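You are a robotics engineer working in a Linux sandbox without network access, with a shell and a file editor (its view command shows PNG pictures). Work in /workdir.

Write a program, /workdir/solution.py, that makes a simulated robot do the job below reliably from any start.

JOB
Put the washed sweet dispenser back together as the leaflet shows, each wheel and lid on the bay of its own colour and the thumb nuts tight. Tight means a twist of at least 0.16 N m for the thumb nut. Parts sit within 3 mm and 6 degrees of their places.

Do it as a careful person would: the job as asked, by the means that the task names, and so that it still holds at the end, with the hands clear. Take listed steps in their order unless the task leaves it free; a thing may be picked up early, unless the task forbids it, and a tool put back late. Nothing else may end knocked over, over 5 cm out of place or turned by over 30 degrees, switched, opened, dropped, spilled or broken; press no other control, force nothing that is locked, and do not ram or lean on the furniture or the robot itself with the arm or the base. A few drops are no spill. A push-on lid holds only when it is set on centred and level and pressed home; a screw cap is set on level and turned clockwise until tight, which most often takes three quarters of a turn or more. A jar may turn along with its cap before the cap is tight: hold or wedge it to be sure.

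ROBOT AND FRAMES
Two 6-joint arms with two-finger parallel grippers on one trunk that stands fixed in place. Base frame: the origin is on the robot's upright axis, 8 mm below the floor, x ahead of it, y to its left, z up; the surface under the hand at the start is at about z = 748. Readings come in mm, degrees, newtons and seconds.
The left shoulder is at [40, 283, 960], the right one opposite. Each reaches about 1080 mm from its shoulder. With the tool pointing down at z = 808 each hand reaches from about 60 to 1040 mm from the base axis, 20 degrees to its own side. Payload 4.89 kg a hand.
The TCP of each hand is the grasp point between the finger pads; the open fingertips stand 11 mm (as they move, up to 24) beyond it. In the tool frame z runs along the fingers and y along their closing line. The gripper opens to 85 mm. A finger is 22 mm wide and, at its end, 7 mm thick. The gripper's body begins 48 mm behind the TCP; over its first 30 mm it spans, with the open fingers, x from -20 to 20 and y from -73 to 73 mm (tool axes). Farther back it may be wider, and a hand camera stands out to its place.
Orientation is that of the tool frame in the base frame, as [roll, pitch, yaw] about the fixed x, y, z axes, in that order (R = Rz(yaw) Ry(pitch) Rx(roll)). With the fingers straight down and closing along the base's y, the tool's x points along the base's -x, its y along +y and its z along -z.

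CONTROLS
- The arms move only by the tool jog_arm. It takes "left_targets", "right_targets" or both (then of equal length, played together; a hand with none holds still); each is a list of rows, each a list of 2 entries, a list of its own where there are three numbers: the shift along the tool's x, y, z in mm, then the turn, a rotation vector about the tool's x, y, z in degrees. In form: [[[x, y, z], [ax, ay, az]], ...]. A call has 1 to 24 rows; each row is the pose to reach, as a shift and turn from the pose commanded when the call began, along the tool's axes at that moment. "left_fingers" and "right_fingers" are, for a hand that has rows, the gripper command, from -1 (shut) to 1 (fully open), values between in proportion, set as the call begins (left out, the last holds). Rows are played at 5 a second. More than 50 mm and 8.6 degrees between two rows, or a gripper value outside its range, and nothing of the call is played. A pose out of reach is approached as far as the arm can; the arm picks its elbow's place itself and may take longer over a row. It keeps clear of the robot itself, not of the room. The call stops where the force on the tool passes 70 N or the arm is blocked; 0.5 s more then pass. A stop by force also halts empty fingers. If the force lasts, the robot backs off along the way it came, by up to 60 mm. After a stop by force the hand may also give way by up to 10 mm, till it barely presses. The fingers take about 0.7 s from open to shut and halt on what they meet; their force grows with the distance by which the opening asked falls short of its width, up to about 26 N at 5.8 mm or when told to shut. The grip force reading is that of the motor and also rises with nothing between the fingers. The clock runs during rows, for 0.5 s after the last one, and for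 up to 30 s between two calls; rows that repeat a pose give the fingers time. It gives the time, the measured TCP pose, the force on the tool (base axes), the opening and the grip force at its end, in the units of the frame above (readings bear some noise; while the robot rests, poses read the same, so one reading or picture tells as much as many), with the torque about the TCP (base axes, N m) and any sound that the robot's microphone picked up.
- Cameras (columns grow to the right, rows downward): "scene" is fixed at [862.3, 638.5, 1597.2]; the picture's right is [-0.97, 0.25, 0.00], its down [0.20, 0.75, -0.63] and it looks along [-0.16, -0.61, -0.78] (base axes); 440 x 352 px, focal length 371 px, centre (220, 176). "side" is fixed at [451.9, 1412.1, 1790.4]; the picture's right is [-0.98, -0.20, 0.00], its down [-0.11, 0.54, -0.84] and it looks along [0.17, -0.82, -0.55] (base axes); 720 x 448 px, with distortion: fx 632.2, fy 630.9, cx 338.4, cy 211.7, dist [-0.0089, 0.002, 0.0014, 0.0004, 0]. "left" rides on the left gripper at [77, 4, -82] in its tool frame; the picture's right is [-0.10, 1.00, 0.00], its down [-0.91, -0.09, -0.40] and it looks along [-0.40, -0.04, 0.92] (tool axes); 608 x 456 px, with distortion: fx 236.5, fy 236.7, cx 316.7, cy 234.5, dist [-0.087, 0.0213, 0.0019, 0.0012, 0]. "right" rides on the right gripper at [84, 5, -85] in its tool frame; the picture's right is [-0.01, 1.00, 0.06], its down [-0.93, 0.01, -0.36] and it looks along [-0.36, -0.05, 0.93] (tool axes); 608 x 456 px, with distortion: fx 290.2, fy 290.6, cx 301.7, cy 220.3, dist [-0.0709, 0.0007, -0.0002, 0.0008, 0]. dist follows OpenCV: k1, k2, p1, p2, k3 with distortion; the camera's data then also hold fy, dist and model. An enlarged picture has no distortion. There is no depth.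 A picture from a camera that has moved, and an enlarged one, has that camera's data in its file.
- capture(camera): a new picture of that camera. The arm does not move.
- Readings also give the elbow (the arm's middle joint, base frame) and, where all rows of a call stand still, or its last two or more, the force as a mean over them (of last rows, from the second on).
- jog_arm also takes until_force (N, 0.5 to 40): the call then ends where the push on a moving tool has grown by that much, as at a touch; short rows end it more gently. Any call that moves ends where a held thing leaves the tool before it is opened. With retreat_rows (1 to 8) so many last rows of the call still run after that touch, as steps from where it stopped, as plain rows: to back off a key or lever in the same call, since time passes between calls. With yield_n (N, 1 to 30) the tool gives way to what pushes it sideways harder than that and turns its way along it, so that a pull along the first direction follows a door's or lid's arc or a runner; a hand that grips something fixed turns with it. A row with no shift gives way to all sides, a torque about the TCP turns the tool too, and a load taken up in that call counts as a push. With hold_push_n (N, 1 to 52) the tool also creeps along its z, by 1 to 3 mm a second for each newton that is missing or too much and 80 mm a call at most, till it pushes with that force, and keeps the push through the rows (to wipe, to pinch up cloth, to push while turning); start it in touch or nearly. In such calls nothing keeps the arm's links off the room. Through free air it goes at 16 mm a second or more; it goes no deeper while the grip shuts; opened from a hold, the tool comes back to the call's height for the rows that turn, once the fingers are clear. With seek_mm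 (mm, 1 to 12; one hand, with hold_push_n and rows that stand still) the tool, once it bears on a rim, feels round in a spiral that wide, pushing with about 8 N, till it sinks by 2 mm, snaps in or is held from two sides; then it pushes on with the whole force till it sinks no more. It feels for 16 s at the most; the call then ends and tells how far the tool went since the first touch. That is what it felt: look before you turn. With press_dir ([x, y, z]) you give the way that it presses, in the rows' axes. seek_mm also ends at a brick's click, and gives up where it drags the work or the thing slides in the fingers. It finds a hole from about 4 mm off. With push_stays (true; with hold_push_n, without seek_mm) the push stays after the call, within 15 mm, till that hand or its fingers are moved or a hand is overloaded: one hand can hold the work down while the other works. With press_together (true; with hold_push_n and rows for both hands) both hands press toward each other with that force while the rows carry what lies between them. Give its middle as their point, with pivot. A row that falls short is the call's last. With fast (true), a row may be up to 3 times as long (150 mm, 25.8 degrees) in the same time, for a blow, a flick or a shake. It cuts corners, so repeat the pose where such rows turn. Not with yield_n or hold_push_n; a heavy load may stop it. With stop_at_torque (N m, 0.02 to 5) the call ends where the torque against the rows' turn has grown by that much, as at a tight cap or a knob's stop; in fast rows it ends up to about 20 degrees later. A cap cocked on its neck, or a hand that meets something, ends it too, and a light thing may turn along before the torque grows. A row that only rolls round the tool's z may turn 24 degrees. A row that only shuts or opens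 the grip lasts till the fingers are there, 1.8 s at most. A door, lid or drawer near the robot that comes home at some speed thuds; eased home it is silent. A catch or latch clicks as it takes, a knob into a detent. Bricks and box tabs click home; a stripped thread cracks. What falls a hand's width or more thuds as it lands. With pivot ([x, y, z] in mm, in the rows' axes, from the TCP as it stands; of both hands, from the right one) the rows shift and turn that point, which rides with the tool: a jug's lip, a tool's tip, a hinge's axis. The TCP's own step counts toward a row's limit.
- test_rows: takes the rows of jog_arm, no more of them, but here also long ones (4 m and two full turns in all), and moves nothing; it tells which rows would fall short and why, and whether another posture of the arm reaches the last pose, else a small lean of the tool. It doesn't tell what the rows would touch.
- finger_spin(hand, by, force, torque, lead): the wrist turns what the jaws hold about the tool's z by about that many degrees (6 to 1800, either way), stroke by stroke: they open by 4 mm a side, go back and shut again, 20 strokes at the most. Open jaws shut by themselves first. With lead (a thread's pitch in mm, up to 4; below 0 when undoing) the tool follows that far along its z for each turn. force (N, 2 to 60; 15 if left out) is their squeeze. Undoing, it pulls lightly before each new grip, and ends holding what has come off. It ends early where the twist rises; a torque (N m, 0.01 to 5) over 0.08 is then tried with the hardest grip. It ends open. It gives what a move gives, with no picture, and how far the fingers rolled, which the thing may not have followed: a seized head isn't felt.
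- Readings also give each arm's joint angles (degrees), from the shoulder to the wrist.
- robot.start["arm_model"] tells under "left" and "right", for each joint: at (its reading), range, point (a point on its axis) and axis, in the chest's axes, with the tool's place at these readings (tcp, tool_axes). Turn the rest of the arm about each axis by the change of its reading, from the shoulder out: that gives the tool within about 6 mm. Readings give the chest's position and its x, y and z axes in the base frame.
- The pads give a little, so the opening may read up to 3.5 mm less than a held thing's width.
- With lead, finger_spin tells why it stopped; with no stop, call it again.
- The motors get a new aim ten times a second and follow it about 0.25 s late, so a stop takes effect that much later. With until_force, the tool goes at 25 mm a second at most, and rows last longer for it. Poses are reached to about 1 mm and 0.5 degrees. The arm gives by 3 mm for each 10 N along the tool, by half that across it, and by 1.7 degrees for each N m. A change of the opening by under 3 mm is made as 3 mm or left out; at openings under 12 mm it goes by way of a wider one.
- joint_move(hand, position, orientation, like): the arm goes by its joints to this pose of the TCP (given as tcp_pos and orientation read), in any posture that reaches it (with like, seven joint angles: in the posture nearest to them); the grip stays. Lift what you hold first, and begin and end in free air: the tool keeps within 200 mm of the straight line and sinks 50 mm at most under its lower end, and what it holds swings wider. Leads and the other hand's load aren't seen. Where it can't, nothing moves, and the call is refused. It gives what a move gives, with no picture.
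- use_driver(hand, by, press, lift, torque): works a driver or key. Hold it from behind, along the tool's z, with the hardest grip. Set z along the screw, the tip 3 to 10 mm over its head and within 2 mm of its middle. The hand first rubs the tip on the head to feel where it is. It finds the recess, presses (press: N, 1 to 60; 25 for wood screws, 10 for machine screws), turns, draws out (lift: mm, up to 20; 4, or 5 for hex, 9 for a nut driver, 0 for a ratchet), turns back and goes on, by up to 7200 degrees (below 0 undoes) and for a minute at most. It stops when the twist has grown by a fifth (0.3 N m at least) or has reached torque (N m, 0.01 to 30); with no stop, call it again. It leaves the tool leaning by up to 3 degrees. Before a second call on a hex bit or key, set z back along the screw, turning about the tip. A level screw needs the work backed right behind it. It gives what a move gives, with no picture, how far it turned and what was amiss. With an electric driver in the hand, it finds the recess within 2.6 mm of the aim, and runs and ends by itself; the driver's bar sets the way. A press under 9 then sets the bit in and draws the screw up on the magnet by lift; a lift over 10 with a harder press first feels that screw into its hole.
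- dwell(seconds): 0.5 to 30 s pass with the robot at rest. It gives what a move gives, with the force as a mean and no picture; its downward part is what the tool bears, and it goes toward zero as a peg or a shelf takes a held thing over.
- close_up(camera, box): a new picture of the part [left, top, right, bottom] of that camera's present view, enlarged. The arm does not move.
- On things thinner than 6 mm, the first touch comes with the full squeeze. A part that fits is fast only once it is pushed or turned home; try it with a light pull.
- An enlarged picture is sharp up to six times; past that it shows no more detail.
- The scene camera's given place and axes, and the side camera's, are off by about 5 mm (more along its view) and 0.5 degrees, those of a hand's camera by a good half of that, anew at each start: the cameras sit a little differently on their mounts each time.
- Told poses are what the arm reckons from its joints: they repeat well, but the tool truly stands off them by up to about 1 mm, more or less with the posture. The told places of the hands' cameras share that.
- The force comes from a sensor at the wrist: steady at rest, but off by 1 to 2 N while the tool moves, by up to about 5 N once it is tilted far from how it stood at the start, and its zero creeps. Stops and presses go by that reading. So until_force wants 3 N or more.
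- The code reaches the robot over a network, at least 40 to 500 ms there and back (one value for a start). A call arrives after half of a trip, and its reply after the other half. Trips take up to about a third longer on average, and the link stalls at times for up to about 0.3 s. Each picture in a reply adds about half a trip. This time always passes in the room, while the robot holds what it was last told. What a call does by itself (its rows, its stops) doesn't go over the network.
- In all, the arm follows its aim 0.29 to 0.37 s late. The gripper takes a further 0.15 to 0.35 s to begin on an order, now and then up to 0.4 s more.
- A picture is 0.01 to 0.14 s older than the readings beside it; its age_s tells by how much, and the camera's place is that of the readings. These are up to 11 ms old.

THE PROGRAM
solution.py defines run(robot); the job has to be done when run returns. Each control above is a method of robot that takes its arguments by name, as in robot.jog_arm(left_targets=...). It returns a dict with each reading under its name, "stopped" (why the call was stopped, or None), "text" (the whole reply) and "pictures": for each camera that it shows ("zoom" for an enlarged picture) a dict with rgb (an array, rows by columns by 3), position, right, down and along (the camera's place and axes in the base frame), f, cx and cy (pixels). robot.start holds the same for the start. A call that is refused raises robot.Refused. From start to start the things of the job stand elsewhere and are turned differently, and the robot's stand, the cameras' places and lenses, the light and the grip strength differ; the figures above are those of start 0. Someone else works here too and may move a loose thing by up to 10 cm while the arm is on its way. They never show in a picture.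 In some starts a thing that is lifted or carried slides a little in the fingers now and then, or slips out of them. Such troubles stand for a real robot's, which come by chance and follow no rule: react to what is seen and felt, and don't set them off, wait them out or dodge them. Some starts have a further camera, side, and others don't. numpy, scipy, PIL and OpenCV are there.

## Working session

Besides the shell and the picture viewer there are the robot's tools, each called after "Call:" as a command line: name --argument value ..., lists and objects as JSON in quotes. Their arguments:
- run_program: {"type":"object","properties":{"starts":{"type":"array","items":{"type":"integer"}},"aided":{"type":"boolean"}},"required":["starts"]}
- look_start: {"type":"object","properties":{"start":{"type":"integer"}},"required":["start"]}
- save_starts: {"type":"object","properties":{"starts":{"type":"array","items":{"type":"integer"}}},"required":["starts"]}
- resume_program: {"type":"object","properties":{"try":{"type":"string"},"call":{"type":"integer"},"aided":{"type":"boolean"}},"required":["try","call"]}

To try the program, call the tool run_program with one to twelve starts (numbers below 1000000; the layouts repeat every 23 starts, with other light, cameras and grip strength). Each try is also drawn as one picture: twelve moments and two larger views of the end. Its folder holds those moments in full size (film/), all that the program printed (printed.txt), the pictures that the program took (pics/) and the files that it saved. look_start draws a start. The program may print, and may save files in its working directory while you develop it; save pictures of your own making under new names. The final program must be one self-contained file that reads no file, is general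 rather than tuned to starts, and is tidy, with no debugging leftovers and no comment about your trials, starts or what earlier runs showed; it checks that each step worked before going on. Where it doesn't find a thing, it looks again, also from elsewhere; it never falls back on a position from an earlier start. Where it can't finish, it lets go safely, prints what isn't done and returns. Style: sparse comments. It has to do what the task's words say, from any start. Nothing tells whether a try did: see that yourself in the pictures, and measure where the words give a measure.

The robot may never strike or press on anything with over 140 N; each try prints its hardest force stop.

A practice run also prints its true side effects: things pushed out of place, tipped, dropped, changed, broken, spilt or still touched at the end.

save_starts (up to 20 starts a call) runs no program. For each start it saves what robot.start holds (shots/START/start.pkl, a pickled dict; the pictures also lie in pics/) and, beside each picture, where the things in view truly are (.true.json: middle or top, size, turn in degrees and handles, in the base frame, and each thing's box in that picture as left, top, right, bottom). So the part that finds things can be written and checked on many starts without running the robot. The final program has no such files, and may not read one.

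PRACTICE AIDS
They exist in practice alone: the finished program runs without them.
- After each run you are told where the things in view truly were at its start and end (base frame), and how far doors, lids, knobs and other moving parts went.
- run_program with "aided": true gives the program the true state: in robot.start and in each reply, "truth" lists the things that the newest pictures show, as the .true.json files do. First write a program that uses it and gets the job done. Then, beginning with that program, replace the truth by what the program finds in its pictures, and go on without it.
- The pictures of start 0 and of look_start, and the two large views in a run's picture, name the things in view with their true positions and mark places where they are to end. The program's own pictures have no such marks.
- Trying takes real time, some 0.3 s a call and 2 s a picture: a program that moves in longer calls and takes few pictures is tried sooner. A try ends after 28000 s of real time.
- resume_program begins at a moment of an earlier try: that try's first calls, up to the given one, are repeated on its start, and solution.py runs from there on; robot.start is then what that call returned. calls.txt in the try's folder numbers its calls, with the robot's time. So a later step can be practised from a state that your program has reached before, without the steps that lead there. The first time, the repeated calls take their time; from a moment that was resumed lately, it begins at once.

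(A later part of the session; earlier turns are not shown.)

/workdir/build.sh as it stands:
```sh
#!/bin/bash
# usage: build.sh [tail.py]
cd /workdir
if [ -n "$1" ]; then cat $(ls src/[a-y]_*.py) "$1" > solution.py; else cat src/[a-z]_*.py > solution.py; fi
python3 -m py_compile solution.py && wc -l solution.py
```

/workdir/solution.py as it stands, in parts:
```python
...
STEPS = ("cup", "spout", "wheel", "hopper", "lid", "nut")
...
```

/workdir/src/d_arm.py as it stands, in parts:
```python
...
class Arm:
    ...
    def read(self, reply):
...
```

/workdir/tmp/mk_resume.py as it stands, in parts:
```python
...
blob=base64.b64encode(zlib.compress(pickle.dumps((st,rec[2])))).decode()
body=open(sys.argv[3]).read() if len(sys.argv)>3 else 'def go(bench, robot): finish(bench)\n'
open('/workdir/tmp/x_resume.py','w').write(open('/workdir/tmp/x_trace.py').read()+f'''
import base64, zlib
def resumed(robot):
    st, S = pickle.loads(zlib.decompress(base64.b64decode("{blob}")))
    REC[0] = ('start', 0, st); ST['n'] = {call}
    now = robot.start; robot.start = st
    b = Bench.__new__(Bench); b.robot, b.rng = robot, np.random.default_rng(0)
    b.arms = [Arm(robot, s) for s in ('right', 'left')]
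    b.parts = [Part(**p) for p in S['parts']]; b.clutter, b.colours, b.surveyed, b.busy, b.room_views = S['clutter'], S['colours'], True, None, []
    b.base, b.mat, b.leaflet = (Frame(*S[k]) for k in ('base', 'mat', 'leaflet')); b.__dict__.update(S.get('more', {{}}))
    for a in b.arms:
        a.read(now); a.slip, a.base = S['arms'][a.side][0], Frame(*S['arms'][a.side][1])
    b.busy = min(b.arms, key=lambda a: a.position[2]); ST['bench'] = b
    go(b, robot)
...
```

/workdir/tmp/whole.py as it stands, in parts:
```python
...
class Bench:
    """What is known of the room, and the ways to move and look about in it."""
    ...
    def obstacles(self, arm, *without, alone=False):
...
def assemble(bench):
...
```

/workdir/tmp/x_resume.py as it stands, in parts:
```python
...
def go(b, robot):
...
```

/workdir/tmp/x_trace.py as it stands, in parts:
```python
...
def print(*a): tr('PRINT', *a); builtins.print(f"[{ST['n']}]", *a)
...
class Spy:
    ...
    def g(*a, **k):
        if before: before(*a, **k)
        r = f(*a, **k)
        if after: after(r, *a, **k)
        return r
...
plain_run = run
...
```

```bash
cd /workdir && cat > tmp/ed.py <<'E'
def sub(f,a,b):
    f=f if '/' in f else [g for g in __import__('glob').glob('/workdir/src/*.py') if g.split('/')[-1][0]==f][0]
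    s=open(f).read(); assert s.count(a)==1,(f,a,s.count(a)); open(f,'w').write(s.replace(a,b))
E
python3 - <<'E'
import sys; sys.path.insert(0,'tmp')
from ed import sub
sub('c',"        stops = list(filter(allowed, stops))\n","""        stops += [np.r_[stop[:4], 15 * np.sign(stop[4])] for stop in stops if abs(stop[4]) > 28 and stop[2] > self.obstacles.floor + 200]
        stops = list(filter(allowed, stops))
""")
sub('c',"""            spread = np.array([60, 60, 0, 20, 3 if abs(start[4] - goal[4]) < 5 else 10]) * (1 + turn / 200)
""","""            spread = np.array([60, 60, 0, 20, 5]) * (1 + turn / 200)
""")
sub('c',"""            target[2] = rng.uniform(*heights)
""","""            target[2], target[4] = rng.uniform(*heights), target[4] * min(rng.uniform(0, 2), 1)
""")
E
(timeout 570 python3 tmp/t_plan.py 0 7 14 11 12 15 > tmp/p1.txt 2>&1 & timeout 570 python3 tmp/t_plan.py 3 6 9 16 17 18 19 > tmp/p2.txt 2>&1; wait); cat tmp/p1.txt tmp/p2.txt
```

```text
0 42 c2R-6:1 c1L-6:1 c0L-6:1 s2L-12:6 s1L-12:7 s!170.0R-6:7 s0R-12:7 w2L54:12 w1R54:13 w0R54:21 (23s) h2R-12:1 h1L24:2 h0L42:3 l0L-6:2 l1R-6:2 l2R-6:2 n1R-18:26 n0L-18:26
7 13 c1R-6:1 c2R-6:1 c0R-6:1 s0R-12:7 s1R-12:7 s2R-6:9 w1R54:14 w2R54:15 w0R54:15 h0R-12:1 h1R-12:1 h2R12:1 l0R-6:2 l2R6:2 l1R6:2 n1R0:6 n2R0:6 n0R0:6
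14 24 c0R-6:1 c2R-6:1 c1R-6:1 s1R-12:7 s0R-12:6 s!165.0L27:7 (6s) s2L-12:7 w2R60:12 w1R54:13 (9s) w0R54:15 h2R-12:1 h0L-12:1 h1R-18:2 l0L-6:2 l2R-6:2 l1R-12:2 n0L0:6
11 21 c1R-12:1 c2L-12:1 c0L-12:1 s2L-12:8 s0L-12:8 s1R-12:19 w0L30:8 w2L36:9 (9s) w1L30:12 h1L0:1 h0L0:1 h2L12:1 l0L-6:3 l1L6:3 l2R48:8 n0L0:7 n1L0:7 n*R-12:12 n2L0:7
12 14 c0L-6:1 c1L-6:1 c2L-12:2 s1L-12:6 s0L-12:6 s2R-6:12 w2R54:12 w*L12:15 w0L54:12 w*L-12:16 w1L54:15 h2L6:1 h0L-6:1 h1L-12:1 l1L6:2 l2L6:2 l0L6:2 n0L0:6
15 12 c2L-6:1 c0L-6:1 c1L-6:1 s2L-12:7 s1L-12:7 s*L12:9 s0L-12:8 w0R30:9 w1L54:10 w*L36:15 w2R30:9 h0L0:1 h2L0:1 h1L0:1 l2L6:2 l0L-6:3 l1L12:3 n0L0:6
3 13 c1R-6:1 c0R-6:1 c2R-6:1 s2R-12:6 s1R-12:6 s0R-12:7 w2R54:11 w0R54:14 w1R54:12 h2R6:1 h0R6:1 h1R-12:1 l2R-6:2 l1R6:2 l0R-6:2 n2R0:6 n1R0:9 n0R0:9
6 9 c2R-6:1 c1R-6:1 c0R-6:2 s2R-12:6 s1R-12:6 s0R-12:6 w2R54:10 w0R54:13 w1L54:14 h1R-6:1 h0L24:2 h2R24:2 l2R-6:2 l0R6:2 l1L36:4 n0R0:6
9 24 c0L-6:1 c1R-6:1 c2R-6:1 s2R-12:6 s0R-18:7 s1R-12:8 w2R54:11 w1L54:16 w*L48:22 (12s) w0L54:12 h0L-6:1 h1L-6:1 h2R30:2 l1L-6:2 l2R-18:3 l0L18:4 n1L0:6 n0L0:6 n2L0:15
16 11 c2L-6:1 c1L-6:1 c0R-12:1 s2R-12:6 s0R-12:8 s1R-12:6 w0L54:11 w1L54:13 w*R12:15 w2R54:11 h0R-6:1 h2R-6:1 h1R6:1 l2R6:2 l1R6:2 l0R6:2 n0R0:6
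17 12 c1R-6:1 c0R-6:1 c2L-6:1 s2L-12:6 s1L-12:6 s0L-12:14 w2R30:10 w0R30:11 w1L54:17 h1L6:1 h2L-6:1 h0L42:4 l2L6:2 l1L6:2 l0L-6:2 n2L0:6 n1L0:6 n0L0:7
18 13 c1R-12:1 c0R-12:1 c2R-12:2 s1R-18:8 s2R-12:8 s0L-12:9 w2L30:8 w1L30:10 w0L42:11 (5s) h0L0:1 h1L-6:1 h2R30:2 l2R-12:3 l1R-18:3 l0R24:3 n0L0:7
19 11 c1L-12:1 c0L-12:1 c2L-6:1 s0L-12:7 s1L-12:8 s2L-12:8 w0L30:8 w2L30:8 w*R-18:14 w1R30:9 h0R0:1 h1L-12:1 h2L36:3 l0L-6:3 l2R12:3 l1R6:3 n0R0:7
```

```bash
cd /workdir && python3 - <<'E'
import sys; sys.path.insert(0,'tmp')
from ed import sub
sub('tmp/mk_resume.py',"'def go(bench, robot): finish(bench)\\n'","'''def go(b, robot):\n    try: return assemble(b)\n    except Trouble as e: print('resumed:', e)\n    Bench.__init__ = lambda s, r: s.__dict__.update(b.__dict__); plain_run(robot)\n'''")
sub('tmp/mk_resume.py',"b.__dict__.update(S.get('more', {{}}))","b.__dict__.update(S.get('more', dict(doubts=[], inspected=set(STEPS[:5]), tight=set())))")
E
python3 tmp/mk_resume.py 014_start2 410
```

```text
1760 solution.py
state of ('move', 410)
```

Call:
resume_program --try "014_start2" --call 410

```text
start 2: the program ran to its end; ended at 1582 s after 50 calls; force stops 0; side effects: none; picture: runs/019_start2/film.png
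truly, at the start (base frame, mm): catch cup middle [386.0, -6.0, 760.0], turned 76.0 degrees; spout middle [744.0, 92.0, 758.0], turned -154.0 degrees; portion wheel middle [846.0, 106.0, 751.0], turned -167.0 degrees; hopper middle [828.0, -204.0, 787.0], turned 55.0 degrees; hopper lid middle [815.0, -82.0, 754.0], turned 128.0 degrees; catch cup middle [835.0, 24.0, 760.0], turned 176.0 degrees; spout middle [429.0, -235.0, 758.0], turned -13.0 degrees; portion wheel middle [403.0, -117.0, 751.0], turned -7.0 degrees; hopper middle [715.0, -248.0, 787.0], turned -69.0 degrees; hopper lid middle [928.0, -1.0, 754.0], turned -49.0 degrees; catch cup middle [650.0, 67.0, 760.0], turned 68.0 degrees; spout middle [352.0, -200.0, 758.0], turned 4.0 degrees; portion wheel middle [614.0, -239.0, 751.0], turned -125.0 degrees; hopper middle [972.0, -128.0, 787.0], turned 56.0 degrees; hopper lid middle [551.0, 63.0, 754.0], turned 14.0 degrees; thumb nut middle [763.0, 40.0, 750.0], turned 64.0 degrees
truly, at the end (base frame, mm): catch cup middle [516.0, -74.0, 768.0], turned 76.0 degrees; spout middle [699.0, -61.0, 811.0], turned -170.0 degrees; portion wheel middle [709.0, -118.0, 841.0], turned -170.0 degrees; hopper middle [620.0, -134.0, 896.0], turned 56.0 degrees; hopper lid middle [709.0, -118.0, 947.0], turned 128.0 degrees; catch cup middle [695.0, -41.0, 768.0], turned 178.0 degrees; spout middle [520.0, -93.0, 811.0], turned -170.0 degrees; portion wheel middle [620.0, -134.0, 841.0], turned -170.0 degrees; hopper middle [531.0, -150.0, 896.0], turned -69.0 degrees; hopper lid middle [620.0, -134.0, 947.0], turned -48.0 degrees; catch cup middle [606.0, -58.0, 768.0], turned 69.0 degrees; spout middle [609.0, -77.0, 811.0], turned -170.0 degrees; portion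 wheel middle [530.0, -150.0, 841.0], turned -49.0 degrees; hopper middle [710.0, -118.0, 896.0], turned 82.0 degrees; hopper lid middle [531.0, -151.0, 947.0], turned 14.0 degrees; thumb nut middle [620.0, -134.0, 968.0], turned -164.0 degrees
rods [[709.0, -118.0], [619.0, -134.0], [530.0, -150.0]] yaw -170 z [768, 811, 840, 895, 946, 967]
```

```bash
cd /workdir; cut -c1-230 runs/019_start2/trace.txt | tail -42
```

```text
[410 0s] MOVE nut None [314.8 -35.3 740.7] -> (0, [709.0, -117.0, 959.0]) left grip [  0.    0.   26.6 120.    0. ] cost 6
[411 1152s]    jog_arm l [315.1 -34.2 867.3] F [ 0.7  0.  -0.3] w 47.2 
[413 1157s]    jog_arm l [315.3 -34.7 794.2] F [ 0.8  0.  -0.1] w 47.2 
[414 1157s]   seen nut 0.85 [1.  0.3 0. ] 
[415 1160s]    jog_arm l [315.5 -35.  766.8] F [ 0.5  0.  -0.4] w 47.2 
[416 1162s]    jog_arm l [315.4 -35.  767. ] F [ 0.6  0.  -0.6] w 30.8 
[420 1170s]   in hand nut 0.75 [ 0.4  0.  -0.4] [ 0.   0.1 -0. ] 
[424 1178s]    jog_arm l [ 708.8 -115.9  993.8] F [-0.2  2.5 -2.5] w 29.6 stopped in row 3 (left hand): the force on the tool changed by as much as was asked; the commanded pose now lies on the row's line, as far along as the tool
[426 1187s]    jog_arm l [ 711.3 -117.4  993.2] F [ 0.7 -3.3 -0.6] w 29.6 stopped in row 6 (left hand): the force on the tool changed by as much as was asked; the commanded pose now lies on the row's line, as far along as the tool
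[427 1189s]    jog_arm l [ 711.5 -116.6  993.2] F [ 0.6  0.3 -0.5] w 41.2 
[428 1193s]   down nut [1.5 1.5 8.2]
[429 1259s]    finger_spin l [ 709.4 -117.2  989.6] F [ 0.4 -0.3 -0.6] w 48.0 fingers rolled: 1020.0 | strokes: 7
[430 1324s]    finger_spin l [ 709.7 -117.4  986.9] F [ 0.4  0.  -0.9] w 45.2 fingers rolled: 900.0 | strokes: 6
[431 1363s]    finger_spin l [ 709.5 -117.8  985.5] F [ 0.6  0.4 -0.8] w 45.2 fingers rolled: 319.0 | strokes: 4 | stopped: the twist at the wrist rose to the torque asked for
[432 1364s]    jog_arm l [ 709.5 -117.8  985.5] F [ 0.4  0.3 -0.8] w 41.2 
[433 1366s] MOVE nut None [762.6  40.1 740.7] -> (1, [619.0, -133.0, 959.0]) left grip [  0.    0.   26.6 270.    0. ] cost 6
[434 1372s]    jog_arm l [743.4 -16.8 998.6] F [ 0.2 -0.1 -0.6] w 47.2 
[435 1377s]    jog_arm l [762.4  40.  867.3] F [ 0.2  0.5 -0.4] w 47.2 
[437 1382s]    jog_arm l [762.5  39.5 794.3] F [ 0.2  0.  -0.1] w 47.2 
[438 1382s]   seen nut 0.81 [0.7 1.2 0. ] 
[439 1385s]    jog_arm l [763.7  41.3 767.2] F [ 0.4  0.3 -0.4] w 47.2 
[440 1387s]    jog_arm l [763.6  41.3 767.2] F [ 0.2  0.3 -0.8] w 30.0 
[444 1394s]   in hand nut 0.75 [ 0.3 -0.  -1.3] [-0.  -0.8  0. ] 
[448 1402s]    jog_arm l [ 620.  -132.6  994.2] F [-0.1  0.  -0.2] w 30.0 stopped in row 4 (left hand): the force on the tool changed by as much as was asked; the commanded pose now lies on the row's line, as far along as the tool
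[449 1403s]    jog_arm l [ 620.  -132.6  994.2] F [ 0.4 -0.1 -0.5] w 30.0 stopped in row 2 (left hand): the force on the tool changed by as much as was asked; the commanded pose now lies on the row's line, as far along as the tool
[451 1411s]    jog_arm l [ 620.6 -134.3  993.5] F [ 1.5 -0.9 -0.5] w 29.6 stopped in row 6 (left hand): the force on the tool changed by as much as was asked; the commanded pose now lies on the row's line, as far along as the tool
[452 1412s]    jog_arm l [ 620.7 -133.7  993.3] F [ 0.2  0.  -0.8] w 40.0 
[453 1417s]   down nut [1.3 0.8 9.3]
[454 1485s]    finger_spin l [ 619.8 -133.4  989.2] F [ 0.5 -0.2 -0.7] w 48.0 fingers rolled: 1170.0 | strokes: 7
[455 1550s]    finger_spin l [ 619.9 -133.9  985.5] F [ 0.1  0.8 -0.8] w 45.2 fingers rolled: 900.0 | strokes: 6
[456 1576s]    finger_spin l [ 620.  -134.   985.3] F [ 0.1 -0.1 -0.6] w 45.2 fingers rolled: 143.0 | strokes: 3 | stopped: the twist at the wrist rose to the torque asked for
[457 1578s]    jog_arm l [ 619.9 -133.9  985.3] F [ 0.1 -0.4 -1. ] w 40.0 
[460 1582s] cpu 3.06926875
```

```bash
cd /workdir && wc -l src/*.py && ls tmp runs 2>/dev/null | head -100
```

```text
  139 src/a_geometry.py
  226 src/b_views.py
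  232 src/c_space.py
  133 src/d_arm.py
  107 src/e_fit.py
  195 src/f_parts.py
  213 src/g_bench.py
  178 src/h_plan.py
  148 src/i_work.py
   70 src/j_nuts.py
   31 src/y_run.py
 1672 total
runs:
002_start0
003_start0
004_start0
006_start2
007_start2
008_start0
008_start1
008_start10
008_start11
008_start13
008_start17
008_start2
008_start3
008_start4
008_start5
008_start7
008_start9
009_start3
009_start7
010_start3
011_start7
012_start3
013_start10
013_start3
013_start7
014_start10
014_start11
014_start13
014_start2
014_start3
014_start7
015_start2
016_start2
017_start2
018_start2
019_start2

tmp:
a.png
b.png
b_nut1.py
b_nut2.py
b_nut3.py
ba.py
ba2.pkl
bases.pkl
c.png
cal.pkl
det.pkl
ed.py
ex.py
fake.py
lib0.py
mk_resume.py
mont.py
o.png
o1.txt
o2.txt
ortho.py
p1.txt
p2.txt
rect.py
rings.py
rooms.pkl
rooms2.pkl
rr.py
src.py
stats.py
t.py
t1.py
t2.py
t3.py
t4.py
t_det.py
t_det2.py
t_det3.py
t_dims.py
t_plan.py
t_room.py
t_room2.py
whole.py
x_meas.py
x_phys.py
x_resume.py
x_survey.py
x_trace.py
```

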